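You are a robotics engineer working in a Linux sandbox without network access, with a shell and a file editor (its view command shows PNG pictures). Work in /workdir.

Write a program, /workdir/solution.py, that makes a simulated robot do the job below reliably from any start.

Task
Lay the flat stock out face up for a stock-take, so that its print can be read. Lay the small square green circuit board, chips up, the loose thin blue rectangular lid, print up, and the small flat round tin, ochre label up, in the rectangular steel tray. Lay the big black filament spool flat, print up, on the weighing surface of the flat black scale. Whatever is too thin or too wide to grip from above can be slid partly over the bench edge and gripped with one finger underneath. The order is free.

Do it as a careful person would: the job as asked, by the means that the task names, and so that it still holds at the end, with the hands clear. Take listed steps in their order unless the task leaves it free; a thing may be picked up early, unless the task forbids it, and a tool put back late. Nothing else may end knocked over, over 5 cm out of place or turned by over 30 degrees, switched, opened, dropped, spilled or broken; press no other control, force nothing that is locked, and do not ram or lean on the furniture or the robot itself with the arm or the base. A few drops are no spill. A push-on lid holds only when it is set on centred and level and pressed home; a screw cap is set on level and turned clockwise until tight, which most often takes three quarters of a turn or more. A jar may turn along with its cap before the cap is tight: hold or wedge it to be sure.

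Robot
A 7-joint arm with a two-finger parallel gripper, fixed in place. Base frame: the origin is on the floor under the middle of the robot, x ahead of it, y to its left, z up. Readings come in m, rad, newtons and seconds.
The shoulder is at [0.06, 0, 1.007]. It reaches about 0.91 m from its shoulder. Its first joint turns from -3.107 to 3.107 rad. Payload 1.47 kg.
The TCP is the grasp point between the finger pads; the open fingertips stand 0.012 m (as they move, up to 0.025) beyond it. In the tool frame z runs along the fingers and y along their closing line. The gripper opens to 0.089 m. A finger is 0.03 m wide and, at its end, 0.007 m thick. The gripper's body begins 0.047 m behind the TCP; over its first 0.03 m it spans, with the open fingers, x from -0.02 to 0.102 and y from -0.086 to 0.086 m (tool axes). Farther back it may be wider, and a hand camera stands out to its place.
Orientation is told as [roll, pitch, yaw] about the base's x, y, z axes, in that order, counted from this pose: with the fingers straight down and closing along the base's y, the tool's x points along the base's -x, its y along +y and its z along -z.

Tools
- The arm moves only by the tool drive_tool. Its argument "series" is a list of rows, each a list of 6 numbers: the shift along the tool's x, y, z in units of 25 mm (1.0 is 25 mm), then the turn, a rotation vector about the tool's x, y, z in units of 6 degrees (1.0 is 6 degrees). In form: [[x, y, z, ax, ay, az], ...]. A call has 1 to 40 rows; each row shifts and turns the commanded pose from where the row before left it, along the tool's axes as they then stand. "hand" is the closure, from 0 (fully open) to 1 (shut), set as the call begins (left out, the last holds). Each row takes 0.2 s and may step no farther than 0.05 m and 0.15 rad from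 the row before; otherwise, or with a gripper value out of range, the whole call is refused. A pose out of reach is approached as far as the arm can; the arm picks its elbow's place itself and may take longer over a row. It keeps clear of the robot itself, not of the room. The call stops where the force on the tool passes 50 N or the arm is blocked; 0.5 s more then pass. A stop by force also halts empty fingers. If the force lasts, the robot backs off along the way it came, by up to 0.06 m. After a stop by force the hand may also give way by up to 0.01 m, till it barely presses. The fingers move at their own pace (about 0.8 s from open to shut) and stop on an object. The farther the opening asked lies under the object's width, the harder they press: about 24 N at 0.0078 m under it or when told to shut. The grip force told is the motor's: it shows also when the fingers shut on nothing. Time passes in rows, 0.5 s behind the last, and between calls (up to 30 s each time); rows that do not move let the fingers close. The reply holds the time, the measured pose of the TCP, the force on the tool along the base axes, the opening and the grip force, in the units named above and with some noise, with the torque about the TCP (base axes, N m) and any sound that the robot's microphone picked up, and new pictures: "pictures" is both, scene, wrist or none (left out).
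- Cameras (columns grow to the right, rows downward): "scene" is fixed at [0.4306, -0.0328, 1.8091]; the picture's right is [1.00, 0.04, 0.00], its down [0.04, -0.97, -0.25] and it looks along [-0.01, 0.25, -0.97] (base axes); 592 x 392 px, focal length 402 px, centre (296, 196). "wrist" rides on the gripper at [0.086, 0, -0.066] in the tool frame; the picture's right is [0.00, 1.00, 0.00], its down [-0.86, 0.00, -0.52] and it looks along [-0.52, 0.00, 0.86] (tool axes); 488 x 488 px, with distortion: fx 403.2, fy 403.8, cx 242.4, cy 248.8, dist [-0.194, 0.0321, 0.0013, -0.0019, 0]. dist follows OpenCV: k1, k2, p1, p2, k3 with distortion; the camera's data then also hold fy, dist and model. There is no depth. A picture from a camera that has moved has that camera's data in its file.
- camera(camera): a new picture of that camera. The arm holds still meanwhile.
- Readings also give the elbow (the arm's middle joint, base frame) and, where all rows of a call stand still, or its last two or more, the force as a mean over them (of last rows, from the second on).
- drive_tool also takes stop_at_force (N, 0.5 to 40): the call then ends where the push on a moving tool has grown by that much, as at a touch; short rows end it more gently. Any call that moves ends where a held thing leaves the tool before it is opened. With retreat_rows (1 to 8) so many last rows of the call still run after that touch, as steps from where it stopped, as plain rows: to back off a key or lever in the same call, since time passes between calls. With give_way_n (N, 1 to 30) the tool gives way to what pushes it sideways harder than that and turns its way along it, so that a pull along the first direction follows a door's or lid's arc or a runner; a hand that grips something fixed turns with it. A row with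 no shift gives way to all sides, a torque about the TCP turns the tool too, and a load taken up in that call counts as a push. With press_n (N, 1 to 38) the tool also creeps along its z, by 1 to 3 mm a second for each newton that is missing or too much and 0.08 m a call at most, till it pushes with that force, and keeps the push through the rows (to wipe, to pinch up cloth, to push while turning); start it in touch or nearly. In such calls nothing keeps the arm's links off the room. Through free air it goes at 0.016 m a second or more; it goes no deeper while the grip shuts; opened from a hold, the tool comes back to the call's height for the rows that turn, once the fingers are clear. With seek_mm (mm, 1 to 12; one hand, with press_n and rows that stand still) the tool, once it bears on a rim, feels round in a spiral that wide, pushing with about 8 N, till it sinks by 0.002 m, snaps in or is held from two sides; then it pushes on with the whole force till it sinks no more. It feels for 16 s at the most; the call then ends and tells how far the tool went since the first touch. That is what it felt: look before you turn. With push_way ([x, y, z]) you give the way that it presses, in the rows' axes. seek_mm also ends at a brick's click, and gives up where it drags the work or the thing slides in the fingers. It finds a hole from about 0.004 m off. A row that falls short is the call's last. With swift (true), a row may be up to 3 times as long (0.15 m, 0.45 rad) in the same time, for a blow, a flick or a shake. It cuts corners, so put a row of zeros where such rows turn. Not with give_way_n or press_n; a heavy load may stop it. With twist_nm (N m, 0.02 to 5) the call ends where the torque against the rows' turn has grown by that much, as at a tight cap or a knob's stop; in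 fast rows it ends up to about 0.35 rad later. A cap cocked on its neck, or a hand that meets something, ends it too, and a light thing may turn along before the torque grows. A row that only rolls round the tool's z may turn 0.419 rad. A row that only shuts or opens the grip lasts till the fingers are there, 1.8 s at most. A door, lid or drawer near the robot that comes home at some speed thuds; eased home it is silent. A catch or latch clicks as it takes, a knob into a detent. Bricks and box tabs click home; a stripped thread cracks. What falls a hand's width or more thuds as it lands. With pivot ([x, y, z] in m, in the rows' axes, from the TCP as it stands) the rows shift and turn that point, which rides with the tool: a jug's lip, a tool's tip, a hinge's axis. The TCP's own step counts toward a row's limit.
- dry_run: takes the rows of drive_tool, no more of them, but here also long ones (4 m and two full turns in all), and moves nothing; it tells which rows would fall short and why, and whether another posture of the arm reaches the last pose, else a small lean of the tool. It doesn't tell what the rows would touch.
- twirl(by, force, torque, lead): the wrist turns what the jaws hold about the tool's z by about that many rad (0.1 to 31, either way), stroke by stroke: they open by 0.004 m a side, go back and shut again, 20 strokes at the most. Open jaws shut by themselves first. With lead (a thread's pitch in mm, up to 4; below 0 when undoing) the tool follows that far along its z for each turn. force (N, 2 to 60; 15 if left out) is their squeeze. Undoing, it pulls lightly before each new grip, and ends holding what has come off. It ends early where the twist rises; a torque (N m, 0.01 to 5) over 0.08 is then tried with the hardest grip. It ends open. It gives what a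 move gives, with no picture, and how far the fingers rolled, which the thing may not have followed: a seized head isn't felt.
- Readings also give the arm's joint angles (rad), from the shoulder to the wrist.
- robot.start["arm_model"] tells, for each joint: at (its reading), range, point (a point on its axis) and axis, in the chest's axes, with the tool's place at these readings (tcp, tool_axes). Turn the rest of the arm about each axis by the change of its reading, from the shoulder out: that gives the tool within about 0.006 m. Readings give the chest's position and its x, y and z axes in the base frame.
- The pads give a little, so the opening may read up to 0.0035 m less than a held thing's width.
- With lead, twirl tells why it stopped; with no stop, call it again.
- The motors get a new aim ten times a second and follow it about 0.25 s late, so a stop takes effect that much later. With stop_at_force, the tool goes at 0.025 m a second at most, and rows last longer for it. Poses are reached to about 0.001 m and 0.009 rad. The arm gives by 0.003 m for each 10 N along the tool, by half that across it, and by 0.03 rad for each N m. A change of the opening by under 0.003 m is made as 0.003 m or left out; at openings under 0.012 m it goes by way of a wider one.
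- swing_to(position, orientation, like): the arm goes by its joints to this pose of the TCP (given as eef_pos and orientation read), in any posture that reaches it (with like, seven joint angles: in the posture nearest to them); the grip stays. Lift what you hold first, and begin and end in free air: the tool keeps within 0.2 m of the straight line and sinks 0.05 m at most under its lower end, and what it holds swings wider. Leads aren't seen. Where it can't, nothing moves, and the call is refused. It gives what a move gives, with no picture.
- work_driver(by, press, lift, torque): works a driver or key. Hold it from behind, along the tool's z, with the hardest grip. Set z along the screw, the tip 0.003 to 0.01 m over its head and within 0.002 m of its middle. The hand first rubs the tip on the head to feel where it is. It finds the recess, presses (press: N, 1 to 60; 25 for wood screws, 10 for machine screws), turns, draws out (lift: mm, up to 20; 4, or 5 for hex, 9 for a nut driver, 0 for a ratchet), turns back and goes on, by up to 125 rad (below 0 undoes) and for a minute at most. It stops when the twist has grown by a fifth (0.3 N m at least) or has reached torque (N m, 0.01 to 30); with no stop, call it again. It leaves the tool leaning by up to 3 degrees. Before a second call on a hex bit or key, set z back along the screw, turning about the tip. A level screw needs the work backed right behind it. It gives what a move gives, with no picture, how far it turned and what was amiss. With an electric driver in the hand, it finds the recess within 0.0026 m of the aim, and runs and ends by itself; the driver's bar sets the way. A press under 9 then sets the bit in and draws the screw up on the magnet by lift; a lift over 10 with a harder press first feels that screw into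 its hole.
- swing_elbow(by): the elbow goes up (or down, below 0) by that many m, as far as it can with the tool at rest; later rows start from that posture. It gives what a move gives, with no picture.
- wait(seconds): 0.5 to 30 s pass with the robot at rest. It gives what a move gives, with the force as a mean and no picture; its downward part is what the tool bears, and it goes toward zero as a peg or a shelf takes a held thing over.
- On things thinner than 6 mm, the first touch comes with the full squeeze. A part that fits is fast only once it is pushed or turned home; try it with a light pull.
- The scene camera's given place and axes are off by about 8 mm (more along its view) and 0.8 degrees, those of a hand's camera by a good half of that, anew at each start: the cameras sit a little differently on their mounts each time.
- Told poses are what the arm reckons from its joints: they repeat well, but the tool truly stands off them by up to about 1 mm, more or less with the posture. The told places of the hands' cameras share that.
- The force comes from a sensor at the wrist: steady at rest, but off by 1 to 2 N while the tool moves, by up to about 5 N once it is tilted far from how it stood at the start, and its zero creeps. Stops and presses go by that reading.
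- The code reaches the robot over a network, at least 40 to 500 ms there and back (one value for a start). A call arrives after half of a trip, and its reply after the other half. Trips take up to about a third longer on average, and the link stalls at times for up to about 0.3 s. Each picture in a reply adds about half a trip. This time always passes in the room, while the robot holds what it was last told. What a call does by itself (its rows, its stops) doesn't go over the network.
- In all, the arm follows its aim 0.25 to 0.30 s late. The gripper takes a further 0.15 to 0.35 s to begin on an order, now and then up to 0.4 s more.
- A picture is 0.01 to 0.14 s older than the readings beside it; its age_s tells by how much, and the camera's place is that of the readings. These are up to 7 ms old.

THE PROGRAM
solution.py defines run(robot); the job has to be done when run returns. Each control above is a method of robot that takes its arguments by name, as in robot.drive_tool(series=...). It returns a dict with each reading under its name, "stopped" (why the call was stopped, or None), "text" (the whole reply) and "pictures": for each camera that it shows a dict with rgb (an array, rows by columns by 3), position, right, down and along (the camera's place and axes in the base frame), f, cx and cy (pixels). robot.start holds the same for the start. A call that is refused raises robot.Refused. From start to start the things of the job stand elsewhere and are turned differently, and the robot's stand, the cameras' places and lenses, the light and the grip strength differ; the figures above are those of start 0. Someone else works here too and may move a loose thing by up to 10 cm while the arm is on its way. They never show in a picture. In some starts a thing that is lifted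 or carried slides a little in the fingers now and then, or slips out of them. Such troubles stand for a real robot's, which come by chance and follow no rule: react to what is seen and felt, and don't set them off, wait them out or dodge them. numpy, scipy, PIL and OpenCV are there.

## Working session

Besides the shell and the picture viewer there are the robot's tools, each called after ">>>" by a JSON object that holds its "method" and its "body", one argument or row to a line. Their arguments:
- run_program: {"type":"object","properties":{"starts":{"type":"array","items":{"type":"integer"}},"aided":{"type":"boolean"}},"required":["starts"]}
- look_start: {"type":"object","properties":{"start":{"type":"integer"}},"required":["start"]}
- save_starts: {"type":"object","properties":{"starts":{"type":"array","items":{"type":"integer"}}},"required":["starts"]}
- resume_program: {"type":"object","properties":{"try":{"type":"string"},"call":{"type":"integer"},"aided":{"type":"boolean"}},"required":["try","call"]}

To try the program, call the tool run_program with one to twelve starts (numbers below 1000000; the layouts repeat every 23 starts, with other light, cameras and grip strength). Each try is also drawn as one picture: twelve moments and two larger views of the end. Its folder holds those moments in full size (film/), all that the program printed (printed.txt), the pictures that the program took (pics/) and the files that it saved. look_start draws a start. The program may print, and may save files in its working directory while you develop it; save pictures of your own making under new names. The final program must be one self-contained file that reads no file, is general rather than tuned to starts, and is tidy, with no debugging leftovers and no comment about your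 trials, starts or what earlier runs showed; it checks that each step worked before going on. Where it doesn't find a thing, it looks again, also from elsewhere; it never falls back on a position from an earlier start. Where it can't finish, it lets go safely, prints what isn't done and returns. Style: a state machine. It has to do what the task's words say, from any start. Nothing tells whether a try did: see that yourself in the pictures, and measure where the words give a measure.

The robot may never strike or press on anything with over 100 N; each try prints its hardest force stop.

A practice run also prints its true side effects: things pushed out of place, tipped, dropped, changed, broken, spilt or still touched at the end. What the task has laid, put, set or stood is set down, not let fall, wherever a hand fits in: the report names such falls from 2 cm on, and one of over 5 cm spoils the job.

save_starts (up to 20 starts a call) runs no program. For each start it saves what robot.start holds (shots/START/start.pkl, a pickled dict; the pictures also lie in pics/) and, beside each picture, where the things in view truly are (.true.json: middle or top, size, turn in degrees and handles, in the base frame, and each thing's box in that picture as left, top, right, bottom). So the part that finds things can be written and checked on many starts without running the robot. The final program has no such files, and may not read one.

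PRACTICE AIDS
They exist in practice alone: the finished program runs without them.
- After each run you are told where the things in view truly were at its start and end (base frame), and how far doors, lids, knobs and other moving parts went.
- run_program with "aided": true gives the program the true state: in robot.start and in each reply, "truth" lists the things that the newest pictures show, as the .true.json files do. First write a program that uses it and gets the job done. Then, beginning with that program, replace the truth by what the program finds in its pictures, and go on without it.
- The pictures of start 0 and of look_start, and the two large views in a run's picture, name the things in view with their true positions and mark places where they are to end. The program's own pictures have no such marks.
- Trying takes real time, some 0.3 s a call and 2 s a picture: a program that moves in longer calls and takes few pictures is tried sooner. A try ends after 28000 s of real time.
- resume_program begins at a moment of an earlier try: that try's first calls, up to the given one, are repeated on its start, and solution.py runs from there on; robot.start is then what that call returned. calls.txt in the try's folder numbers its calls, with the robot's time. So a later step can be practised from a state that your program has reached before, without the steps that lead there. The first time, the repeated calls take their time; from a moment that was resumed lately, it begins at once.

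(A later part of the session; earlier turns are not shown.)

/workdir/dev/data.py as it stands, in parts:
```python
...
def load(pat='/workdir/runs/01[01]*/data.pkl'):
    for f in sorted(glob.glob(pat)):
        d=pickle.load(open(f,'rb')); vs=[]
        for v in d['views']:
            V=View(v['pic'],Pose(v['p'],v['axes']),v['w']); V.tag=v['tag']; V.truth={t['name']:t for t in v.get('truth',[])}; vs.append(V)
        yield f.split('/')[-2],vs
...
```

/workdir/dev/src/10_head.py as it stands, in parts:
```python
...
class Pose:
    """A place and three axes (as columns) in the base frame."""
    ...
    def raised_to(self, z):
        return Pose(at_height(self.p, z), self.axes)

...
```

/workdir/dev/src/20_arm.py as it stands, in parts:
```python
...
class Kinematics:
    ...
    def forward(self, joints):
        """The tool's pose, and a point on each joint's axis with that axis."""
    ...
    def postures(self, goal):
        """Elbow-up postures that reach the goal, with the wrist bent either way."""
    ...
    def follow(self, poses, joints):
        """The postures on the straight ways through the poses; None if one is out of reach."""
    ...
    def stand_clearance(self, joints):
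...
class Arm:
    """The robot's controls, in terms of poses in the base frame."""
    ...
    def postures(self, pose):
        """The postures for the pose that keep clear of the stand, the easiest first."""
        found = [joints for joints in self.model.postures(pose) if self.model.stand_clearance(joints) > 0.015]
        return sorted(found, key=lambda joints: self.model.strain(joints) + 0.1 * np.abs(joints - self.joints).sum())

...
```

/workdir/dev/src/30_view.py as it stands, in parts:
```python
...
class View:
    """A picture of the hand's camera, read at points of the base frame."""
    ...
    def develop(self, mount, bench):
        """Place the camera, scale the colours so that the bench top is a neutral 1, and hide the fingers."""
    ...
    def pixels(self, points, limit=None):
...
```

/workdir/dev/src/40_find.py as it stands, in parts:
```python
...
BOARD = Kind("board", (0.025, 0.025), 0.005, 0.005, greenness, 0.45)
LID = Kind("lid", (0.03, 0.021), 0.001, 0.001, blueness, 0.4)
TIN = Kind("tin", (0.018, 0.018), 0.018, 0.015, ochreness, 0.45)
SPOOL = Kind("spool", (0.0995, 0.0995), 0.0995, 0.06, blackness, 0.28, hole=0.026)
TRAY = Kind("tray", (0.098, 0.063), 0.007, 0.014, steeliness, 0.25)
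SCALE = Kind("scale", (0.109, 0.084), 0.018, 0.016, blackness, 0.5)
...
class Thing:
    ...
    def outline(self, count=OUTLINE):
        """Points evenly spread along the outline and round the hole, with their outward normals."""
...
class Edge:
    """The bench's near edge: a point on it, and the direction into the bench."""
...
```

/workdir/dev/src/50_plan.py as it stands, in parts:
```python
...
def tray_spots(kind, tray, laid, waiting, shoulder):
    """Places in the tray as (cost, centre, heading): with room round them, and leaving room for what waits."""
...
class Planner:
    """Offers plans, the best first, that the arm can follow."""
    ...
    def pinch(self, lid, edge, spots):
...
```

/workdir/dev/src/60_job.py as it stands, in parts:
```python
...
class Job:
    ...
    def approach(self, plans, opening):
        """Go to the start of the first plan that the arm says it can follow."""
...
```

```bash
cd /workdir && cat dev/src/60_job.py dev/debug.py dev/build.sh dev/lg.sh
```

```text
# ---------------------------------------------------------------- the job

GOES_TO = {SPOOL: SCALE, LID: TRAY, BOARD: TRAY, TIN: TRAY}     # in the order of work
FLAT_STOCK = (LID, BOARD, TIN)
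SPOOL_FLOORS = (BENCH, (BENCH + PAN) / 2, PAN)                  # beside, half on or on the scale
SWEEPS = ((0.56, 0.55, 0.0), (0.68, 0.45, 0.3), (0.42, 0.5, -0.3))
ATTEMPTS = 6


class Job:
    """The state machine. Each state is a method that returns the next state; a Setback leads to recover."""

    def __init__(self, robot):
        self.arm = Arm(robot)
        self.eye = Eye(self.arm)
        self.planner = Planner(self.arm)
        self.sweeps = itertools.cycle(SWEEPS)
        self.things = {}        # by kind, as last seen
        self.edge = None
        self.done = set()       # the kinds that were seen in their places
        self.checked = set()    # the places that were looked at since the last move of a thing
        self.attempts = dict.fromkeys(GOES_TO, 0)
        self.kind = SPOOL       # being worked on
        self.plan = None
        self.holding = False
        self.setback = None

    def run(self):
        state = self.survey
        while state:
            try:
                state = state()
            except (Setback, self.arm.robot.Refused) as setback:
                print(f"{self.kind.name}, {state.__name__}: {setback}")
                self.setback, state = setback, self.recover

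    # ---- states: looking and choosing

    def survey(self):
        """Search the bench, from other places each time, for all that is not known to be in place."""
        views = self.eye.sweep(*next(self.sweeps))
        foot = at_height(self.arm.model.shoulder, BENCH)
        self.edge = find_edge(views, foot) or self.edge
        for kind in (*GOES_TO, SCALE, TRAY):
            if kind not in self.done and not (kind is SCALE and SPOOL in self.done):
                thing = find(kind, views, foot, 0.95, SPOOL_FLOORS if kind is SPOOL else (BENCH,))
                if thing:
                    self.things[kind] = thing
        return self.choose

    def choose(self):
        """Go on with the first thing that waits; end when both places have been seen as they are left."""
        checks = {SCALE: self.check_scale, TRAY: self.check_tray}
        waiting = [kind for kind in GOES_TO if kind not in self.done and self.attempts[kind] < ATTEMPTS]
        unchecked = [kind for kind in GOES_TO if kind in self.done and GOES_TO[kind] not in self.checked]
        if not waiting + unchecked:
            return self.finish
        self.kind = min(waiting, key=lambda kind: self.attempts[kind] // 3) if waiting else unchecked[0]
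        if GOES_TO[self.kind] not in self.checked:
            return checks[GOES_TO[self.kind]]
        self.checked.clear()
        self.planner.tall = None if self.kind is SPOOL else self.things.get(SPOOL)
        return {SPOOL: self.take_spool, LID: self.slide_lid}.get(self.kind, self.take_from_above)

    def check_scale(self):
        self.done.discard(SPOOL)
        scale = self.known(SCALE)
        view = self.eye.look(scale.centre, 0.4)
        spool = find(SPOOL, [view], scale.centre, 0.2, SPOOL_FLOORS)
        if spool:
            self.things[SPOOL] = spool
            view.hide(spool.corners())
        scale = confirm(scale, view) or find(SCALE, [view], scale.centre, 0.15)
        if not scale:
            raise Lost("the scale is not in sight")
        self.things[SCALE] = scale = facing_back(scale, view)
        if spool and np.linalg.norm((spool.centre - spool_place(scale))[:2]) < 0.012:
            self.done.add(SPOOL)
        self.checked.add(SCALE)
        return self.choose

    def check_tray(self):
        self.done -= set(FLAT_STOCK)
        tray, view = self.sight(TRAY, 0.33)
        found = [find(kind, [view], tray.centre, 0.13, (TRAY_FLOOR,)) for kind in FLAT_STOCK]
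        for thing in filter(None, found):
            if tray.distance(thing.centre) < 0.02:
                self.things[thing.kind] = thing
                if room_at(thing.outline()[0], tray, self.laid()).min() > -0.002:
                    self.done.add(thing.kind)
        self.checked.add(TRAY)
        return self.choose

    # ---- states: taking

    def take_spool(self):
        spool, view = self.sight(SPOOL, 0.3)
        self.approach(self.planner.spool(spool, self.things[SCALE], Clutter([view], spool, self.edge)), JAW_SPAN)
        return self.grip

    def take_from_above(self):
        thing, view = self.sight(self.kind, 0.27)
        plans = self.planner.from_above(thing, self.spots(), Clutter([view], thing, self.edge))
        self.approach(plans, WIDTH[self.kind] + 0.013)
        return self.grip

    def grip(self):
        """A last look from just above; then down round the thing, and shut."""
        grip = self.last_look()
        if self.arm.feel_to(grip, 5, step=0.005) > 0.005:
            raise Setback("the fingers met something on the way down")
        self.arm.set_opening(0)
        if abs(self.arm.opening - WIDTH[self.kind]) > 0.005:
            raise Setback("the fingers have not closed on its sides")
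        self.holding = True
        self.arm.go(self.arm.pose.raised_to(self.plan.carry[0].p[2]), step=0.01)
        return self.carry

    def slide_lid(self):
        """Slide the lid partly over the bench edge; or, if it is in the tray, off the wall."""
        lid, view = self.sight(LID, 0.48)
        tray = self.things[TRAY]
        if tray.distance(lid.centre) < 0:
            self.approach(self.planner.slide_in_tray(lid, tray, self.laid()), 0)
            self.slide(to_edge=False)
            self.attempts[LID] += 1
            return self.check_tray
        if not self.edge:
            raise Lost("the bench edge is not in sight")
        self.edge = fit_edge(self.edge, view, lid.centre) or self.edge
        self.approach(self.planner.slide_to_edge(lid, self.edge, self.spots(), Clutter([view], lid, self.edge)), 0)
        self.slide(to_edge=True)
        return self.pinch_lid

    def pinch_lid(self):
        """Measure the overhang, and take the lid by it with one finger underneath."""
        lid, view = self.sight(LID, 0.24)
        self.edge = fit_edge(self.edge, view, lid.centre) or self.edge
        self.approach(self.planner.pinch(lid, self.edge, self.spots()), 0.02)
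        if not find(LID, [self.eye.view()], lid.centre, 0.02):
            raise Setback("it has moved")
        _, before, grip = self.plan.approach
        self.arm.go(before, step=0.015)
        gap = self.arm.feel_to(grip, 4, step=0.004)
        if gap > 0.006:
            raise Setback("the fingers met something on the way in")
        if gap:
            self.arm.go(self.arm.pose.shifted(-0.002 * grip.axes[:, 2]))
        self.arm.set_opening(0)
        if not 0.0005 < self.arm.opening < 0.004:
            raise Setback("the fingers have not closed on it")
        self.holding = True
        return self.carry

    # ---- states: carrying and laying

    def carry(self):
        """Low over the bench to the place, which must still be there."""
        self.arm.go(*self.plan.carry, step=0.015, turn=0.07)
        if not self.has_hold():
            raise Lost("it has slipped out")
        view = self.eye.view()
        if self.kind is SPOOL:
            view.hide(Thing(SPOOL, self.arm.pose.to_world([0, -0.06, -0.028]), 0.0).corners())
        if has_moved(self.things[GOES_TO[self.kind]], view):
            raise Setback(f"the {GOES_TO[self.kind].name} has moved")
        return self.lay

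    def lay(self):
        if self.lower(self.plan.place) > (0.02 if self.kind is SPOOL else 0.008):
            raise Setback("it touches down too high")
        self.let_go()
        self.attempts[self.kind] += 1
        return self.check_scale if self.kind is SPOOL else self.check_tray

    # ---- states: the ways out

    def recover(self):
        """Put back what is held and draw the hand clear."""
        self.attempts[self.kind] += 1
        self.checked.clear()
        steps = [self.put_back, self.let_go] if self.holding and self.has_hold() else [self.draw_back]
        for step in steps + [lambda: self.arm.rise(Arm.FREE_AIR)]:
            try:
                step()
            except (Setback, self.arm.robot.Refused) as setback:
                print(f"{self.kind.name}, recover: {setback}")
        self.holding = False
        return self.survey if isinstance(self.setback, Lost) else self.choose

    def finish(self):
        self.arm.rise(Arm.FREE_AIR)
        for kind, place in GOES_TO.items():
            print(f"{'done' if kind in self.done else 'NOT DONE'}: the {kind.name} face up in its place, the {place.name}")

    # ---- steps that the states share

    def known(self, kind):
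        if kind not in self.things:
            raise Lost(f"the {kind.name} has not been found")
        return self.things[kind]

    def laid(self):
        return [self.things[kind] for kind in FLAT_STOCK if kind in self.done]

    def spots(self):
        waiting = [kind for kind in FLAT_STOCK if kind not in self.done and kind is not self.kind]
        return tray_spots(self.kind, self.things[TRAY], self.laid(), waiting, self.arm.model.shoulder)

    def sight(self, kind, distance):
        """The thing as it shows from that distance, and the view."""
        centre = self.known(kind).centre
        view = self.eye.look(centre, distance)
        in_tray = kind in FLAT_STOCK and self.things[TRAY].distance(centre) < 0
        thing = find(kind, [view], centre, 0.14, SPOOL_FLOORS if kind is SPOOL else (TRAY_FLOOR if in_tray else BENCH,))
        if not thing:
            raise Lost(f"the {kind.name} is not where it was")
        self.things[kind] = thing
        return thing, view

    def approach(self, plans, opening):
        """Go to the start of the first plan that the arm says it can follow."""
        self.arm.set_opening(opening)
        for self.plan in itertools.islice(plans, 6):
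            self.arm.travel(self.plan.approach[0], self.plan.joints)
            if self.arm.can_drive(*self.plan.poses[1:]):
                return
        raise Setback("no way to take it and lay it was found")

    def last_look(self):
        """The plan's grip, corrected by a look from just above; the hand is then right over it."""
        thing = self.things[self.kind]
        seen = confirm(thing, self.eye.view())
        if not seen:
            raise Setback("it has moved")
        self.things[self.kind] = seen = seen if self.kind.period else replace(seen, yaw=thing.yaw)
        grip = self.plan.approach[-1].carried(thing.frame, seen.frame)
        self.arm.go(grip.raised_to(self.arm.pose.p[2]))
        return grip

    def slide(self, to_edge):
        """Press on the lid and draw it to the plan's place in stages, measuring it between them."""
        goal = self.things[LID].frame.carried(self.plan.approach[-1], self.plan.place)
        press = self.last_look()
        if not 0 < self.arm.feel_to(press.shifted(-0.005 * UP), 3, step=0.002) < 0.018:
            raise Setback("the fingertips have not come to rest on it")
        down = {"press_n": 6, "push_way": (-UP @ press.axes).tolist()}
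        self.arm.hold_still(4, **down)
        for short in (0.012, 0, 0, 0):
            view = self.eye.view()
            lid = confirm(self.things[LID], view)
            if not lid:
                raise Setback("it does not follow the fingers")
            if to_edge:
                self.edge = fit_edge(self.edge, view, lid.centre) or self.edge
                goal = goal.shifted((LID_DEPTH + short - self.edge.depth(goal.p)) * self.edge.inward)
            if not short and np.linalg.norm(goal.p - lid.centre) < 0.002:
                break
            hand = self.arm.pose
            stopped = self.arm.drive(hand.carried(lid.frame, goal), step=0.005, turn=0.04, **down)
            moved = lid.frame.carried(hand, self.arm.pose)
            self.things[LID] = Thing(LID, at_height(moved.p, lid.centre[2]), bearing(moved.axes[:, 0]))
            if stopped:
                raise Setback(stopped)
        self.arm.go(self.arm.pose.shifted(0.03 * UP), step=0.006)

    def has_hold(self):
        return self.arm.opening > (0.0005 if self.kind is LID else WIDTH[self.kind] - 0.01)

    def lower(self, place):
        """Down till the held thing rests on something; returns how much higher than planned that is."""
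        force = {SPOOL: 7, LID: 2}.get(self.kind, 3)
        if not self.arm.feel_to(place.shifted(0.005 * UP), force):
            self.arm.feel_to(place.shifted(-0.005 * UP), force, step=0.001)
        return self.arm.pose.p[2] - place.p[2]

    def put_back(self):
        home = self.plan.home
        height = max(self.plan.carry[-1].p[2], self.arm.pose.p[2])
        if self.arm.drive(self.arm.pose.raised_to(height), home.raised_to(height), step=0.015, turn=0.07):
            home = self.arm.pose.raised_to(home.p[2])
        self.lower(home)

    def let_go(self):
        """Open a little and go up; the lid slides down off the lower finger as that draws back."""
        if self.kind is LID:
            self.arm.set_opening(0.013)
            back = self.arm.pose.shifted(-0.016 * level(bearing(self.arm.pose.axes[:, 2])) - 0.003 * UP)
            self.arm.go(back, step=0.003)
            self.arm.go(back.shifted(-0.04 * back.axes[:, 2]), step=0.01)
        else:
            self.arm.set_opening(WIDTH[self.kind] + 0.01)
            self.arm.go(self.arm.pose.shifted((0.025 + self.kind.height) * UP), step=0.01)
        self.holding = False

    def draw_back(self):
        """Free the empty hand where it is low: open, and go back along the fingers."""
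        if self.arm.pose.p[2] < BENCH + 0.1:
            level_hand = self.arm.pose.axes[2, 2] > -0.3
            if level_hand or self.kind is not LID:
                self.arm.set_opening(self.arm.opening + 0.012)
            self.arm.drive(self.arm.pose.shifted(-0.04 * self.arm.pose.axes[:, 2] if level_hand else 0.05 * UP), step=0.01)


def run(robot):
    Job(robot).run()


# ======== practice-only logging
import pickle, time, traceback
_NAMES={'power board':BOARD,'steel charging tray':TRAY,'screw box lid':LID,'flux tin':TIN,'black filament spool':SPOOL,'kitchen scale':SCALE}
class _Spy:
    def __init__(s,robot): s.r=robot; s.start=robot.start; s.Refused=robot.Refused; s.truth={}; s.n=0; s.state=''; s.log=open('log.txt','w'); s.views=[]
    def __getattr__(s,name):
        f=getattr(s.r,name)
        def call(**kw):
            r=f(**kw); s.n+=1
            for t in r.get('truth') or []:
                if t['name'] in _NAMES: s.truth[_NAMES[t['name']]]=t
            k={a:(np.round(b,3).tolist() if a!='camera' else b) for a,b in kw.items() if a not in('series','like','position','orientation')}
            if name=='dry_run': s.log.write(f"{s.n} dry_run {r.get('would fall short')}\n")
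            elif name=='camera': s.log.write(f"{s.n} camera view {len(s.views)}\n")
            else:
                t=s.truth.get(s.job.kind)
                s.log.write(f"{s.n} {name[:5]} {len(kw.get('series',[]))} {k} t{r['clock']:.0f} p{r['eef_pos']} w{r['grip_width']} F{r['ft_force']} {(r['stopped'] or '')[:60]} {t and (t['centre'],t['yaw'],t['tilt']) or ''}\n")
            s.log.flush()
            return r
        return call
def run(robot):
    spy=_Spy(robot); job=Job(spy); spy.job=job
    def say(*a): spy.log.write(' '.join(map(str,a))+'\n')
    view0=job.eye.view
    def view():
        v=view0(); spy.views.append(dict(tag=spy.state,kind=job.kind.name,pic=dict(rgb=v.rgb,position=v.told.p,right=v.told.axes[:,0],down=v.told.axes[:,1],along=v.told.axes[:,2],f=v.focal[0],fy=v.focal[1],cx=v.centre[0],cy=v.centre[1],dist=v.lens),p=v.hand.p,axes=v.hand.axes,w=v.opening,truth=list(spy.truth.values()),things={k.name:(t.centre,t.yaw) for k,t in job.things.items()},edge=job.edge and (job.edge.point,job.edge.inward))); return v
    job.eye.view=view
    def err(th):
        t=spy.truth.get(th.kind)
        return np.round(1000*(th.centre[:2]-t['centre'][:2]),1).tolist() if t else np.round(th.centre,4).tolist()
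    g=globals()
    def wrapf(name):
        f=g[name]
        def w(*a,**k):
            r=f(*a,**k)
            if name=='find':
                if r: say('   find',a[0].name,err(r),'z%.3f'%r.centre[2],'sc %.2f'%max([s for _,s in likely_places(a[0],a[1],r.centre,0.006)]+[0]),'seen %.2f m %.2f'%max((fit_outline(r,v)[1:] for v in a[1]),key=lambda f:f[0]*f[1]))
                elif not(spy.state=='check_tray' and a[0] is not TRAY): say('   find',a[0].name,None)
            elif name=='fit_edge': say('   edge',r and '%.4f %.2f lid %.4f'%(r.point@level(round(bearing(r.inward)/(math.pi/4))*math.pi/4),math.degrees(bearing(r.inward)),r.depth(a[2])))
            else:
                t,s_,m=fit_outline(*a); say('  ',name,t.kind.name,bool(r),err(t),'shift %.1f seen %.2f m %.2f'%(1000*np.linalg.norm(t.centre-a[0].centre),s_,m))
            return r
        g[name]=w
    for n in ('find','confirm','has_moved','fit_edge'):
        g[n]=g.setdefault('_o_'+n,g[n]); wrapf(n)
    def wraps(name):
        f=getattr(job,name)
        def w():
            spy.state=name; say('==',name,job.kind.name)
            try: return f()
            except Setback as e: say('   SETBACK',e); raise
        w.__name__=name; setattr(job,name,w)
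    for n in 'survey check_scale check_tray take_spool take_from_above grip slide_lid pinch_lid carry lay recover finish'.split(): wraps(n)
    try: job.run()
    except Exception: traceback.print_exc(); say(traceback.format_exc())
    pickle.dump(dict(views=spy.views,mount=job.eye.mount,bench=job.eye.bench),open('data.pkl','wb'))
#!/bin/bash
cd /workdir/dev
if [ "$1" = debug ]; then cat src/*.py debug.py > ../solution.py; else cat src/*.py > ../solution.py; fi
python -m py_compile ../solution.py && wc -l ../solution.py
#!/bin/bash
# lg.sh run from to : log lines between two call numbers
awk -v a=$2 -v b=$3 '{ if ($1 ~ /^[0-9]+$/) n=$1; if (n>=a && n<=b) print }' /workdir/runs/$1/log.txt | sed -e "s/'push_way': \[[^]]*\]//; s/stopped in row/STOP/; s/: the force on the tool.*by as m[a-z ]*/ touch /; s/'stop_at_force'/saf/; s/, /,/g" | cut -c1-170
```

```bash
cd /workdir && cat runs/018_start2/printed.txt; grep -n "==\|SETBACK\|find\|confirm\|has_moved\|edge" runs/018_start2/log.txt | cut -c1-150 | head -150
```

```text
lid, slide_lid: it does not follow the fingers
lid, pinch_lid: it found no way there; nothing moved
lid, pinch_lid: it found no way there; nothing moved
tin, grip: the fingers have not closed on its sides
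lid, pinch_lid: it found no way there; nothing moved
lid, pinch_lid: it found no way there; nothing moved
lid, pinch_lid: it found no way there; nothing moved
spool, check_scale: the scale is not in sight
done: the spool face up in its place, the scale
NOT DONE: the lid face up in its place, the tray
done: the board face up in its place, the tray
done: the tin face up in its place, the tray
1:== survey spool
20:   find spool [-1.9, 1.3] z0.820 sc 0.66 seen 0.82 m 0.76
21:   find lid [-1.1, 0.8] z0.761 sc 0.91 seen 1.00 m 0.97
22:   find board [-1.3, 1.0] z0.765 sc 0.79 seen 1.00 m 0.99
23:   find tin [-0.6, 0.4] z0.775 sc 0.97 seen 1.00 m 0.98
24:   find scale [0.4495, 0.5351, 0.776] z0.776 sc 0.93 seen 1.00 m 0.94
25:   find tray [1.2, 1.1] z0.774 sc 0.80 seen 1.00 m 0.69
26:== check_scale spool
29:   find spool None
30:   confirm scale True [-0.6, 0.8] shift 0.7 seen 1.00 m 0.98
31:== take_spool spool
34:   find spool [-1.2, 0.4] z0.820 sc 0.80 seen 1.00 m 0.85
39:== grip spool
41:   confirm spool True [-0.7, -0.9] shift 1.4 seen 0.44 m 0.77
46:== carry spool
49:   has_moved scale False [-0.6, 0.8] shift 0.0 seen 0.00 m 0.00
50:== lay spool
56:== check_scale spool
60:   find spool [-0.3, 1.1] z0.829 sc 0.75 seen 1.00 m 0.67
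61:   confirm scale True [-1.0, 0.6] shift 0.4 seen 0.33 m 0.99
62:== check_tray lid
65:   find tray [-0.6, 0.3] z0.774 sc 0.79 seen 1.00 m 0.93
66:== slide_lid lid
69:   find lid [-0.9, 0.8] z0.761 sc 0.93 seen 1.00 m 0.97
70:   edge 0.3087 -0.14 lid 0.0805
76:   confirm lid True [-0.3, -0.0] shift 0.9 seen 0.55 m 0.99
81:   confirm lid True [-0.3, 0.1] shift 1.1 seen 0.26 m 1.00
82:   edge None
86:   confirm lid False [-4.2, 6.6] shift 0.0 seen 0.00 m 0.00
87:   SETBACK it does not follow the fingers
88:== recover lid
91:== check_tray lid
94:   find tray [-0.5, 0.2] z0.774 sc 0.81 seen 0.79 m 0.93
95:== slide_lid lid
98:   find lid [-1.8, 0.1] z0.761 sc 0.92 seen 1.00 m 0.99
99:   edge 0.3083 -0.11 lid 0.0209
105:   confirm lid True [-0.4, -0.7] shift 1.6 seen 0.57 m 0.99
110:   confirm lid True [0.2, -0.3] shift 0.7 seen 0.26 m 1.00
111:   edge 0.3098 0.03 lid 0.0214
114:   confirm lid True [-0.2, -0.7] shift 0.5 seen 0.26 m 1.00
115:   edge 0.3096 0.03 lid 0.0201
118:   confirm lid True [-0.4, -0.5] shift 0.6 seen 0.28 m 1.00
119:   edge 0.3097 0.09 lid 0.0079
121:== pinch_lid lid
126:   find lid [-1.6, 0.2] z0.761 sc 0.91 seen 0.76 m 1.00
127:   edge 0.3090 -0.01 lid 0.0074
130:   SETBACK it found no way there; nothing moved
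131:== recover lid
132:== check_tray lid
135:   find tray [-0.6, 0.2] z0.774 sc 0.80 seen 0.77 m 0.90
136:== slide_lid lid
139:   find lid [-2.1, 0.2] z0.761 sc 0.91 seen 1.00 m 1.00
140:   edge 0.3088 0.01 lid 0.0071
146:   confirm lid True [-0.9, -0.5] shift 1.4 seen 0.57 m 1.00
151:   confirm lid True [-0.3, -0.4] shift 0.7 seen 0.26 m 0.96
152:   edge 0.3098 0.08 lid 0.0079
155:   confirm lid True [-0.3, -1.0] shift 0.5 seen 0.26 m 1.00
156:   edge 0.3094 0.08 lid 0.0182
159:   confirm lid True [-0.2, -0.4] shift 0.6 seen 0.28 m 1.00
160:   edge 0.3101 0.06 lid 0.0087
162:== pinch_lid lid
167:   find lid [-0.7, 0.7] z0.761 sc 0.91 seen 0.76 m 1.00
168:   edge 0.3090 0.01 lid 0.0082
171:   SETBACK it found no way there; nothing moved
172:== recover lid
173:== check_tray board
176:   find tray [-0.6, 0.4] z0.774 sc 0.80 seen 0.77 m 0.95
177:== take_from_above board
181:   find board [-0.6, 0.1] z0.765 sc 0.75 seen 0.94 m 0.99
187:== grip board
189:   confirm board True [-0.6, -0.3] shift 0.5 seen 1.00 m 1.00
194:== carry board
197:   has_moved tray False [-0.7, -0.2] shift 0.7 seen 0.51 m 0.93
198:== lay board
203:== check_tray board
207:   find tray [-0.9, 0.7] z0.774 sc 0.74 seen 1.00 m 0.94
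208:   find board [-0.9, 0.4] z0.769 sc 0.72 seen 1.00 m 0.96
209:== take_from_above tin
213:   find tin [-0.5, 0.3] z0.775 sc 0.97 seen 1.00 m 0.98
219:== grip tin
221:   confirm tin True [-0.9, 0.8] shift 0.5 seen 1.00 m 0.99
225:   SETBACK the fingers have not closed on its sides
226:== recover tin
230:== check_tray tin
233:   find tray [-0.4, 0.5] z0.774 sc 0.76 seen 0.76 m 0.94
234:   find board [-0.5, 0.2] z0.769 sc 0.73 seen 0.67 m 0.95
235:== take_from_above tin
239:   find tin [-0.4, 0.3] z0.775 sc 0.97 seen 1.00 m 0.98
245:== grip tin
247:   confirm tin True [-0.3, 0.1] shift 0.2 seen 1.00 m 0.99
252:== carry tin
255:   has_moved tray False [-0.0, -0.7] shift 1.3 seen 0.28 m 1.00
256:== lay tin
261:== check_tray tin
265:   find tray [-0.7, 0.6] z0.774 sc 0.70 seen 0.85 m 0.96
266:   find board [-0.8, 0.0] z0.769 sc 0.71 seen 1.00 m 0.94
267:   find tin [-0.5, -0.2] z0.779 sc 0.98 seen 1.00 m 0.96
268:== slide_lid lid
271:   find lid [-1.4, 0.4] z0.761 sc 0.91 seen 1.00 m 0.98
272:   edge 0.3084 -0.09 lid 0.0082
278:   confirm lid True [0.0, -0.2] shift 1.5 seen 0.58 m 1.00
283:   confirm lid True [-0.2, -0.0] shift 0.8 seen 0.27 m 1.00
284:   edge 0.3099 0.08 lid 0.0089
287:   confirm lid True [0.5, -0.8] shift 0.2 seen 0.28 m 0.96
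288:   edge 0.3100 0.07 lid 0.0185
291:   confirm lid True [0.3, -0.7] shift 0.1 seen 0.27 m 1.00
292:   edge 0.3097 0.08 lid 0.0087
294:== pinch_lid lid
299:   find lid [-0.8, 0.1] z0.761 sc 0.90 seen 0.75 m 1.00
300:   edge 0.3091 -0.00 lid 0.0081
303:   SETBACK it found no way there; nothing moved
304:== recover lid
305:== check_tray lid
308:   find tray [-0.7, 0.4] z0.774 sc 0.71 seen 0.78 m 0.92
309:   find board [-0.6, -0.3] z0.769 sc 0.77 seen 0.72 m 0.99
310:   find tin [-0.5, -0.3] z0.779 sc 0.98 seen 1.00 m 0.96
311:== slide_lid lid
314:   find lid [-1.3, 0.1] z0.761 sc 0.91 seen 1.00 m 1.00
315:   edge 0.3088 -0.00 lid 0.0079
321:   confirm lid True [-0.2, -0.7] shift 1.3 seen 0.57 m 1.00
326:   confirm lid True [-0.4, -0.3] shift 1.0 seen 0.26 m 1.00
327:   edge 0.3099 0.06 lid 0.0088
330:   confirm lid True [0.6, -0.3] shift 0.3 seen 0.26 m 1.00
331:   edge 0.3099 0.07 lid 0.0187
334:   confirm lid True [-0.2, -0.4] shift 0.4 seen 0.26 m 1.00
335:   edge 0.3098 0.09 lid 0.0090
338:   confirm lid True [-0.5, -0.0] shift 0.1 seen 0.26 m 1.00
339:   edge 0.3098 0.08 lid 0.0067
341:== pinch_lid lid
346:   find lid [-0.9, 0.9] z0.761 sc 0.90 seen 0.76 m 1.00
347:   edge 0.3089 0.01 lid 0.0062
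350:   SETBACK it found no way there; nothing moved
351:== recover lid
352:== check_tray lid
355:   find tray [-0.6, 0.4] z0.774 sc 0.71 seen 0.77 m 0.92
356:   find board [-0.7, 0.1] z0.769 sc 0.75 seen 0.71 m 0.97
357:   find tin [-0.5, -0.1] z0.779 sc 0.98 seen 1.00 m 0.96
358:== slide_lid lid
361:   find lid [-1.2, 0.8] z0.761 sc 0.91 seen 1.00 m 0.98
362:   edge 0.3088 -0.01 lid 0.0060
368:   confirm lid True [0.0, 0.2] shift 1.4 seen 0.57 m 1.00
373:   confirm lid True [-0.5, -0.7] shift 0.5 seen 0.26 m 1.00
374:   edge 0.3096 0.08 lid 0.0069
377:   confirm lid True [-0.2, -0.9] shift 0.6 seen 0.28 m 0.97
378:   edge 0.3099 0.03 lid 0.0189
381:   confirm lid True [0.2, -1.0] shift 0.2 seen 0.26 m 1.00
382:   edge 0.3098 0.08 lid 0.0093
385:   confirm lid True [-0.3, -0.9] shift 0.2 seen 0.26 m 1.00
386:   edge 0.3098 0.10 lid 0.0069
388:== pinch_lid lid
```

```bash
cd /workdir && dev/lg.sh 018_start2 80 96; echo ...; dev/lg.sh 018_start2 148 160; echo ...; tail -40 runs/018_start2/log.txt | cut -c1-160
```

```text
80 drive 3 {} t189 p[0.2904,0.2501,0.9] w0.0 F[-0.1,-0.5,0.0]  ([0.318,0.28,0.761],-110.0,0)
81 camera view 25
   find lid [-1.6,0.2] z0.761 sc 0.91 seen 0.76 m 1.00
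   edge 0.3090 -0.01 lid 0.0074
82 drive 5 {'hand': 0.775} t194 p[0.2902,0.2502,0.9005] w0.0201 F[0.1,-0.6,-0.1]  ([0.318,0.28,0.761],-110.0,0)
83 drive 2 {} t196 p[0.2906,0.2503,0.9802] w0.0201 F[-0.1,-0.7,-0.4]  ([0.318,0.28,0.761],-110.0,0)
   SETBACK it found no way there; nothing moved
== recover lid
== check_tray lid
84 swing 0 {} t198 p[0.3531,-0.1247,1.0027] w0.0201 F[0.5,-1.1,0.9]  ([0.318,0.28,0.761],-110.0,0)
85 camera view 26
   find tray [-0.6,0.2] z0.774 sc 0.80 seen 0.77 m 0.90
== slide_lid lid
86 swing 0 {} t204 p[0.2898,0.2514,1.1404] w0.0201 F[0.2,-0.8,-0.1]  ([0.318,0.28,0.761],-110.0,0)
87 camera view 27
   find lid [-2.1,0.2] z0.761 sc 0.91 seen 1.00 m 1.00
   edge 0.3088 0.01 lid 0.0071
88 drive 5 {'hand': 1.0} t209 p[0.29,0.2512,1.1402] w0.0 F[0.0,-0.5,-0.2]  ([0.318,0.28,0.761],-110.0,0)
89 swing 0 {} t212 p[0.3285,0.2757,0.9794] w0.0 F[0.3,-0.4,0.5]  ([0.318,0.28,0.761],-110.0,0)
90 drive 6 {} t214 p[0.3288,0.2751,0.8286] w0.0 F[0.2,-0.5,0.7]  ([0.318,0.28,0.761],-110.0,0)
91 dry_run None
92 camera view 28
   confirm lid True [-0.9,-0.5] shift 1.4 seen 0.57 m 1.00
93 drive 1 {} t215 p[0.3298,0.2744,0.8291] w0.0 F[0.4,-0.4,0.7]  ([0.318,0.28,0.761],-110.0,0)
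94 drive 23 {saf: 3} t221 p[0.3305,0.2751,0.7884] w0.0 F[0.4,-0.5,1.1] STOP 23 touch ([0.318,0.28,0.761],-110.0,0)
95 drive 4 {'press_n': 6,} t222 p[0.3306,0.2753,0.7882] w0.0 F[0.2,-0.7,4.6]  ([0.318,0.28,0.761],-110.0,0)
96 camera view 29
   confirm lid True [-0.3,-0.4] shift 0.7 seen 0.26 m 0.96
   edge 0.3098 0.08 lid 0.0079
...
148 camera view 40
   find tray [-0.4,0.5] z0.774 sc 0.76 seen 0.76 m 0.94
   find board [-0.5,0.2] z0.769 sc 0.73 seen 0.67 m 0.95
== take_from_above tin
149 swing 0 {} t336 p[0.6881,0.0194,0.9804] w0.012 F[0.6,-0.9,0.7]  ([0.73,-0.064,0.768],-57.0,0)
150 drive 2 {} t337 p[0.6875,0.0196,0.9433] w0.012 F[0.4,-0.9,1.4]  ([0.73,-0.064,0.768],-57.0,0)
151 camera view 41
   find tin [-0.4,0.3] z0.775 sc 0.97 seen 1.00 m 0.98
152 drive 5 {'hand': 0.38} t340 p[0.6877,0.0198,0.943] w0.0549 F[0.4,-0.9,0.7]  ([0.73,-0.064,0.768],-57.0,0)
153 drive 1 {} t341 p[0.6869,0.0197,0.9798] w0.0549 F[0.3,-0.9,0.4]  ([0.73,-0.064,0.768],-57.0,0)
154 swing 0 {} t342 p[0.727,-0.0636,0.9792] w0.0549 F[0.6,-1.0,1.1]  ([0.73,-0.064,0.768],-57.0,0)
155 drive 5 {} t344 p[0.7276,-0.0649,0.8315] w0.0549 F[0.7,-1.1,0.7]  ([0.73,-0.064,0.768],-57.0,0)
156 dry_run None
== grip tin
157 camera view 42
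   confirm tin True [-0.3,0.1] shift 0.2 seen 1.00 m 0.99
158 drive 1 {} t346 p[0.7265,-0.0629,0.8312] w0.0549 F[0.4,-1.0,0.4]  ([0.73,-0.064,0.768],-57.0,0)
159 drive 9 {saf: 5} t348 p[0.726,-0.0646,0.7891] w0.0549 F[0.6,-1.0,0.8]  ([0.73,-0.064,0.768],-57.0,0)
160 drive 5 {'hand': 1.0} t350 p[0.726,-0.0647,0.7895] w0.0417 F[0.7,-0.9,0.8]  ([0.73,-0.065,0.768],-58.0,0)
...
   edge 0.3089 0.01 lid 0.0064
243 drive 5 {'hand': 0.775} t522 p[0.2896, 0.2537, 0.9005] w0.0201 F[0.4, -0.1, -0.2]  ([0.317, 0.284, 0.761], -110.0, 0)
244 drive 2 {} t523 p[0.2894, 0.2536, 0.9798] w0.0201 F[0.4, 0.1, -0.3]  ([0.317, 0.284, 0.761], -110.0, 0)
   SETBACK it found no way there; nothing moved
== recover lid
== check_scale spool
245 swing 0 {} t527 p[0.4259, 0.5037, 1.0754] w0.0201 F[0.3, 0.0, -0.2]  ([0.471, 0.538, 0.808], 155.0, 0)
246 camera view 67
   find spool [-0.0, 0.8] z0.829 sc 0.76 seen 0.84 m 0.68
   confirm scale False [-1.0, 0.6] shift 0.0 seen 0.00 m 0.00
   find scale None
   SETBACK the scale is not in sight
== recover spool
== survey spool
247 swing 0 {} t531 p[0.7004, 0.0012, 1.1092] w0.0201 F[0.9, -0.9, 0.5]  ([0.471, 0.538, 0.808], 155.0, 0)
248 camera view 68
249 swing 0 {} t534 p[0.5899, -0.3607, 1.1091] w0.0201 F[0.9, -0.7, 1.1]  ([0.471, 0.538, 0.808], 155.0, 0)
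250 camera view 69
251 swing 0 {} t536 p[0.2936, -0.5957, 1.1082] w0.0201 F[1.0, -0.6, 1.0]  ([0.471, 0.538, 0.808], 155.0, 0)
252 camera view 70
253 swing 0 {} t541 p[0.5891, 0.3609, 1.1088] w0.0201 F[0.6, -0.3, 0.0]  ([0.471, 0.538, 0.808], 155.0, 0)
254 camera view 71
255 swing 0 {} t543 p[0.2912, 0.5967, 1.1093] w0.0201 F[0.1, 0.0, -0.5]  ([0.471, 0.538, 0.808], 155.0, 0)
256 camera view 72
   find spool [3.0, -1.5] z0.829 sc 0.73 seen 0.72 m 0.58
   find lid None
   find scale None
   find tray None
== check_scale spool
257 swing 0 {} t558 p[0.4241, 0.5045, 1.0751] w0.0201 F[0.2, -0.5, -0.4]  ([0.471, 0.538, 0.808], 155.0, 0)
258 camera view 73
   find spool [0.1, 1.2] z0.829 sc 0.75 seen 0.85 m 0.68
   confirm scale True [-0.6, 0.7] shift 0.4 seen 0.19 m 0.99
== check_tray board
259 swing 0 {} t564 p[0.3535, -0.1243, 1.003] w0.0201 F[1.0, -1.0, 1.0]  ([0.385, -0.09, 0.769], 30.0, 0)
260 camera view 74
   find tray [-0.7, 0.4] z0.774 sc 0.71 seen 0.78 m 0.92
   find board [-0.7, -0.1] z0.769 sc 0.74 seen 0.70 m 0.98
   find tin [-0.5, -0.3] z0.779 sc 0.98 seen 1.00 m 0.96
== finish board
```

```bash
cd /workdir && dev/lg.sh 018_start2 138 146; sed -n '84,90p' runs/018_start2/calls.txt | cut -c1-260; grep -n -i refus runs/018_start2/calls.txt | head -3 | cut -c1-300
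```

```text
138 drive 5 {} t312 p[0.7264,0.0178,0.8304] w0.0549 F[0.0,-0.2,-0.2]  ([0.728,0.02,0.767],-53.0,0)
139 dry_run None
== grip tin
140 camera view 39
   confirm tin True [-0.9,0.8] shift 0.5 seen 1.00 m 0.99
141 drive 1 {} t313 p[0.7261,0.018,0.8302] w0.0549 F[-0.2,-0.2,-0.5]  ([0.728,0.02,0.767],-53.0,0)
142 drive 9 {saf: 5} t316 p[0.7264,0.0188,0.7905] w0.0549 F[0.0,-0.2,-0.5]  ([0.73,-0.064,0.768],-57.0,0)
143 drive 5 {'hand': 1.0} t318 p[0.7262,0.0187,0.7904] w0.0 F[-0.1,-0.3,-0.4]  ([0.73,-0.064,0.768],-57.0,0)
   SETBACK the fingers have not closed on its sides
== recover tin
144 drive 5 {'hand': 0.865} t320 p[0.7262,0.0187,0.7904] w0.012 F[0.0,-0.3,-0.6]  ([0.73,-0.064,0.768],-57.0,0)
145 drive 6 {} t322 p[0.7259,0.0188,0.84] w0.012 F[-0.1,-0.2,-0.7]  ([0.73,-0.064,0.768],-57.0,0)
146 drive 4 {} t324 p[0.7258,0.0186,0.9795] w0.012 F[0.0,-0.2,-0.6]  ([0.73,-0.064,0.768],-57.0,0)
== check_tray tin
84 198.1 s swing_to
85 198.3 s camera
86 204.2 s swing_to
87 204.3 s camera
88 209.2 s drive_tool
89 211.8 s swing_to
90 213.7 s drive_tool
```

```bash
cd /workdir && ls runs/018_start2 runs/018_start2/film | head -40; cat dev/t10.py; cat dev/data.py
```

```text
runs/018_start2:
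calls.txt
data.pkl
film
film.png
log.txt
pics
printed.txt
solution.py

runs/018_start2/film:
00_0s.png
01_28s.png
02_70s.png
03_97s.png
04_131s.png
05_164s.png
06_209s.png
07_251s.png
08_312s.png
09_389s.png
10_457s.png
11_564s.png
from data import *
import json
class R: pass
class NoClutter:
    def __init__(s,things): s.things=things
    def at(s,p): return np.max([(t.distance(p)<0.003)*1.0 for t in s.things],axis=0)
N={'power board':BOARD,'steel charging tray':TRAY,'screw box lid':LID,'flux tin':TIN,'black filament spool':SPOOL,'kitchen scale':SCALE}
def layout(i):
    r=R(); r.start=pickle.load(open(f'/workdir/shots/{i}/start.pkl','rb')); T={}
    for f in glob.glob(f'/workdir/shots/{i}/**/*.true.json',recursive=True):
        d=json.load(open(f)); d=d if isinstance(d,list) else d.get('things',d)
        T.update({t['name']:t for t in d})
    th={k:Thing(k,at_height(T[n]['centre'],BENCH+k.height),math.radians(T[n]['yaw'])) for n,k in N.items() if n in T}
    return r,th,T
if __name__=='__main__':
  for i in map(int,sys.argv[1:]):
    r,th,T=layout(i); r.start.setdefault('stopped',None); arm=Arm(r); P=Planner(arm); sh=arm.model.shoulder
    inward=level(0 if i==2 else math.pi/4)
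    if SCALE not in th:
        al=np.cross(inward,UP); c=th[LID].centre
        th[SCALE]=Thing(SCALE,at_height((c@inward+0.06)*inward+al*(-0.135 if i!=2 else -0.45),BENCH+.016),0)
    if len(th)<6: print(i,'missing',[k.name for k in N.values() if k not in th]); continue
    inward=level(0 if i==2 else math.pi/4); edge=Edge(at_height(th[LID].centre-0.08*inward,BENCH),inward)
    cl=lambda k: NoClutter([t for kk,t in th.items() if kk is not k and kk is not SPOOL])
    t0=time.time(); s='%2d'%i
    p=next(P.spool(th[SPOOL],th[SCALE].centre+0.022*inward,inward,cl(SPOOL)),None)
    s+=' spool %s'%(p and '%.0f'%math.degrees(wrap(bearing(p.place.axes[:,1])-bearing(-inward))))
    spots=tray_spots(LID,th[TRAY],[],[BOARD,TIN],sh)
    g=next(P.slide(th[LID],edge,spots,cl(LID)),None)
    if not g: print(s,'NO LID'); continue
    g=g[0]; p=next(P.pinch(g,edge,spots))
    s+=' | lid u %.2f v %.2f along %.3f slant %.2f side %d cl %.3f'%(th[LID].centre@edge.along,edge.point@inward,(g.centre-th[LID].centre)@edge.along,wrap(g.yaw-bearing(edge.along),math.pi),np.sign(p.place.axes[:,0]@np.cross(p.place.axes[:,2],UP)),min(map(arm.model.stand_clearance,arm.model.follow(p.poses,p.joints))))
    h=bearing(p.place.axes[:,2]); sp=min(spots,key=lambda q:abs(wrap(q[2]-h))+np.linalg.norm((q[1]-p.place.p)[:2]))
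    laid=[Thing(LID,sp[1],h+math.pi/2)]; s+=' c%.1f'%sp[0]
    for k,w in ((BOARD,[TIN]),(TIN,[])):
        spots=tray_spots(k,th[TRAY],laid,w,sh); p=next(P.from_above(th[k],spots,cl(k)),None)
        if not p: s+=' NO '+k.name; break
        h=bearing(p.place.axes[:,0]); sp=min(spots,key=lambda q:abs(wrap(q[2]-h))+np.linalg.norm((q[1]-p.place.p)[:2]))
        laid.append(Thing(k,sp[1],h)); s+=' | %s tilt %.2f c%.1f'%(k.name,math.acos(-p.place.axes[2,2]),sp[0])
    print(s,'%.0fs'%(time.time()-t0),flush=True)
import glob,pickle,sys,time,os
src=''.join(open(f).read() for f in sorted(glob.glob('/workdir/dev/src/*.py')))
exec(compile(src,'src','exec'))
np.set_printoptions(precision=4,suppress=True,linewidth=170)
def load(pat='/workdir/runs/01[01]*/data.pkl'):
    for f in sorted(glob.glob(pat)):
        d=pickle.load(open(f,'rb')); vs=[]
        for v in d['views']:
            V=View(v['pic'],Pose(v['p'],v['axes']),v['w']); V.tag=v['tag']; V.truth={t['name']:t for t in v.get('truth',[])}; vs.append(V)
        yield f.split('/')[-2],vs
def load_cal(pat='/workdir/runs/01[01]*/data.pkl'):
    for n,vs in load(pat):
        f=f'/workdir/runs/{n}/mount.npy'
        if not os.path.exists(f): np.save(f,calibrate(vs[:7]))
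        m=np.load(f)
        b=bench_colour(vs[:4])
        for v in vs: v.develop(m,b)
        yield n,vs
```

```bash
cd /workdir && head -30 dev/e6.py; python - <<'E'
import sys; sys.path.insert(0,'dev')
from data import *
d=pickle.load(open('runs/018_start2/data.pkl','rb'))
class R: pass
r=R(); r.start=pickle.load(open('shots/2/start.pkl','rb')); r.start.setdefault('stopped',None)
arm=Arm(r); P=Planner(arm)
v=d['views'][26]; K={k.name:k for k in (LID,TRAY,SPOOL,BOARD,TIN,SCALE)}
th={K[n]:Thing(K[n],*t) for n,t in v['things'].items()}; edge=Edge(*v['edge'])
v=d['views'][25]; cur=Pose(v['p'],v['axes']).raised_to(0.98); print('cur',[j for j in arm.postures(cur)])
arm.joints=arm.postures(cur)[0]
spots=tray_spots(LID,th[TRAY],[],[BOARD,TIN],arm.model.shoulder); P.tall=th[SPOOL]
for p in itertools.islice(P.pinch(th[LID],edge,spots),6):
    a=p.approach[0].raised_to(0.98); j=arm.model.follow([a],p.joints)[-1]
    print(p.approach[0].p,p.joints,j,arm.model.stand_clearance(j),arm.model.stand_clearance(p.joints), p.approach[0].axes[:,0],p.approach[0].axes[:,2])
    print([round(arm.model.stand_clearance(arm.joints+(j-arm.joints)*s),3) for s in np.linspace(0,1,11)])
    print([np.round(arm.model.forward(arm.joints+(j-arm.joints)*s)[0].p,2).tolist() for s in np.linspace(0,1,6)])
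E
```

```text
def run(robot):
    arm=Arm(robot); rng=np.random.default_rng(4); home=arm.pose; head=bearing(home.axes[:,0]); hard=[0]
    read=arm._read
    def rd(r):
        if r['stopped'] and 'as much as' not in r['stopped']: hard[0]+=1; print('  ',r['stopped'][:60])
        return read(r)
    arm._read=rd
    def lid(r):
        t=[t for t in r['truth'] if t['name']=='screw box lid'][0]; return np.array(t['centre']),math.radians(t['yaw'])
    c0=None
    for w,tilt,f,step,spin in ((0,.2,6,.005,0.15),(.03,.2,6,.005,0.15),(0,.5,6,.005,0.15),(.03,.5,6,.005,0.15),(0,0,6,.005,0)):
        hard[0]=0; slips=[]; F=[]; turns=[]
        for k in range(8):
            arm.drive(arm.pose.shifted(0.02*UP)); arm.set_opening(w); c,y=lid(robot.drive_tool(series=[[0]*6])); c0=c if c0 is None else c0
            ax=hand_axes(head+wrap(y+math.pi/2-head,math.pi),tilt); P=Pose(c-ax@[-0.015 if tilt else 0,0,0.025],ax)
            arm.drive(P.shifted(0.01*UP)); arm.feel_to(P.shifted(-0.005*UP),3,0.002)
            pw=dict(press_n=f,push_way=(-UP@ax).tolist()); r=robot.drive_tool(series=[[0]*6]*4,**pw); arm._read(r)
            for i in range(16):
                p0=arm.pose; l0,y0=lid(r)
                to=c0+level(head)*0.025*(-1)**i+np.r_[rng.uniform(-.006,.006,2),0]
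                goal=p0.carried(Pose(l0,np.eye(3)),Pose(at_height(to,l0[2]),rotation(UP*spin*(-1)**i)))
                r=robot.drive_tool(series=arm._rows([goal],step,0.05),**pw)
                arm._read(r); F.append(arm.force[2]); l1,y1=lid(r)
                slips.append(np.linalg.norm((l1-Pose(l0,np.eye(3)).carried(p0,arm.pose).p)[:2])); turns.append(wrap(y1-y0)*(-1)**i)
                if r['stopped'] or slips[-1]>0.012: break
        print(w,tilt,f,len(slips),'stops',hard[0],'slips',np.round(1000*np.percentile(slips,[50,90,100]),1),'Fz',np.round(np.percentile(F,[0,50,100]),1),'turn',np.round(np.percentile(turns,[0,50,100]),2))
    arm.drive(arm.pose.shifted(0.05*UP))
cur [array([ 0.8295, -0.8874, -0.0031,  2.9116, -0.0102,  0.5764,  0.0046]), array([ 1.1843, -0.4214, -0.2186,  2.3973,  2.8689, -0.6339, -2.8337])]
[0.2437 0.288  0.8215] [ 1.8075  1.139  -0.1146  1.9548  2.1214 -1.5081 -1.6677] [ 2.0591  0.7031 -0.4236  2.1589  2.1417 -1.5081 -1.9847] -0.04428148475766627 0.023059693270141582 [ 0.3489  0.9372 -0.    ] [ 0.9372 -0.3489  0.    ]
[0.02, 0.039, 0.057, 0.075, 0.087, 0.091, 0.077, 0.05, 0.017, -0.016, -0.044]
[[0.29, 0.25, 0.98], [0.31, 0.36, 1.02], [0.35, 0.41, 1.02], [0.38, 0.4, 0.98], [0.34, 0.35, 0.97], [0.24, 0.29, 0.98]]
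[0.2437 0.288  0.8215] [ 1.8075  1.139  -0.1146  1.9548  2.1214 -1.5081 -1.6677] [ 2.0591  0.7031 -0.4236  2.1589  2.1417 -1.5081 -1.9847] -0.04428148475766627 0.023059693270141582 [ 0.3489  0.9372 -0.    ] [ 0.9372 -0.3489  0.    ]
[0.02, 0.039, 0.057, 0.075, 0.087, 0.091, 0.077, 0.05, 0.017, -0.016, -0.044]
[[0.29, 0.25, 0.98], [0.31, 0.36, 1.02], [0.35, 0.41, 1.02], [0.38, 0.4, 0.98], [0.34, 0.35, 0.97], [0.24, 0.29, 0.98]]
[0.2437 0.288  0.8215] [ 1.8075  1.139  -0.1146  1.9548  2.1214 -1.5081 -1.6677] [ 2.0591  0.7031 -0.4236  2.1589  2.1417 -1.5081 -1.9847] -0.04428148475766627 0.023059693270141582 [ 0.3489  0.9372 -0.    ] [ 0.9372 -0.3489  0.    ]
[0.02, 0.039, 0.057, 0.075, 0.087, 0.091, 0.077, 0.05, 0.017, -0.016, -0.044]
[[0.29, 0.25, 0.98], [0.31, 0.36, 1.02], [0.35, 0.41, 1.02], [0.38, 0.4, 0.98], [0.34, 0.35, 0.97], [0.24, 0.29, 0.98]]
```

```bash
cd /workdir && python - <<'E'
import sys; sys.path.insert(0,'dev')
from data import *
ims=[]
for n in ('012_start0','018_start2','018_start6','018_start13','018_start17'):
    d=pickle.load(open(f'runs/{n}/data.pkl','rb'))
    for v in d['views']:
        if v['tag']=='carry' and v['kind']=='spool':
            V=View(v['pic'],Pose(v['p'],v['axes']),v['w']); V.develop(d['mount'],d['bench'])
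            sc=Thing(SCALE,*v['things']['scale']); im=V.rgb.copy()
            im=np.clip(255*(im/255.)**0.6,0,255).astype(np.uint8)
            for p in V.pixels(sc.outline()[0]): cv2.circle(im,tuple(map(int,p)),2,(255,0,0),-1)
            ims.append(cv2.resize(im,(380,380)))
cv2.imwrite('dev/m1.png',np.hstack(ims)[...,::-1])
E
grep -n "carry lid" -A8 runs/018_start17/log.txt | cut -c1-170 | head -30
```

```text
135:== carry lid
136-88 drive 25 {} t191 p[0.5874, 0.1063, 0.8398] w0.0011 F[-0.3, -0.3, 0.1]  ([0.612, 0.11, 0.81], -83.0, 50)
137-89 camera view 26
138-   has_moved tray False [-27.4, 50.1] shift 0.0 seen 0.00 m 0.00
139-== lay lid
140-90 drive 10 {'stop_at_force': 2} t193 p[0.5881, 0.105, 0.8193] w0.0011 F[-0.3, -1.0, 0.2] stopped in row 9: the force on the tool changed by as much a ([0.613, 0.109,
141-   SETBACK it touches down too high
142-== recover lid
143-91 drive 13 {} t197 p[0.4493, 0.0446, 0.8386] w0.0011 F[0.4, -1.0, 0.2]  ([0.467, 0.063, 0.81], -44.0, 50)
--
197:== carry lid
198-129 drive 28 {} t273 p[0.6279, -0.0415, 0.8384] w0.0011 F[-0.2, -0.8, 0.1]  ([0.653, -0.038, 0.809], -82.0, 50)
199-130 camera view 35
200-   has_moved tray False [3.6, -1.5] shift 4.2 seen 0.28 m 0.73
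201-== lay lid
202-131 drive 9 {'stop_at_force': 2} t276 p[0.6293, -0.0439, 0.8122] w0.0011 F[-0.2, -1.3, 0.2]  ([0.654, -0.04, 0.783], -82.0, 50)
203-132 drive 11 {'stop_at_force': 2} t278 p[0.629, -0.0427, 0.8094] w0.0011 F[-0.4, -0.9, 0.2] stopped in row 6: the force on the tool changed by as much a ([0.654, -0.0
204-133 drive 5 {'hand': 0.853} t280 p[0.6294, -0.0436, 0.8097] w0.0128 F[-0.3, -1.1, 0.6]  ([0.652, -0.04, 0.778], -82.0, 41)
205-134 drive 6 {} t282 p[0.6129, -0.0456, 0.8061] w0.0128 F[0.0, -1.0, 0.2]  ([0.647, -0.041, 0.765], -82.0, 0)
```

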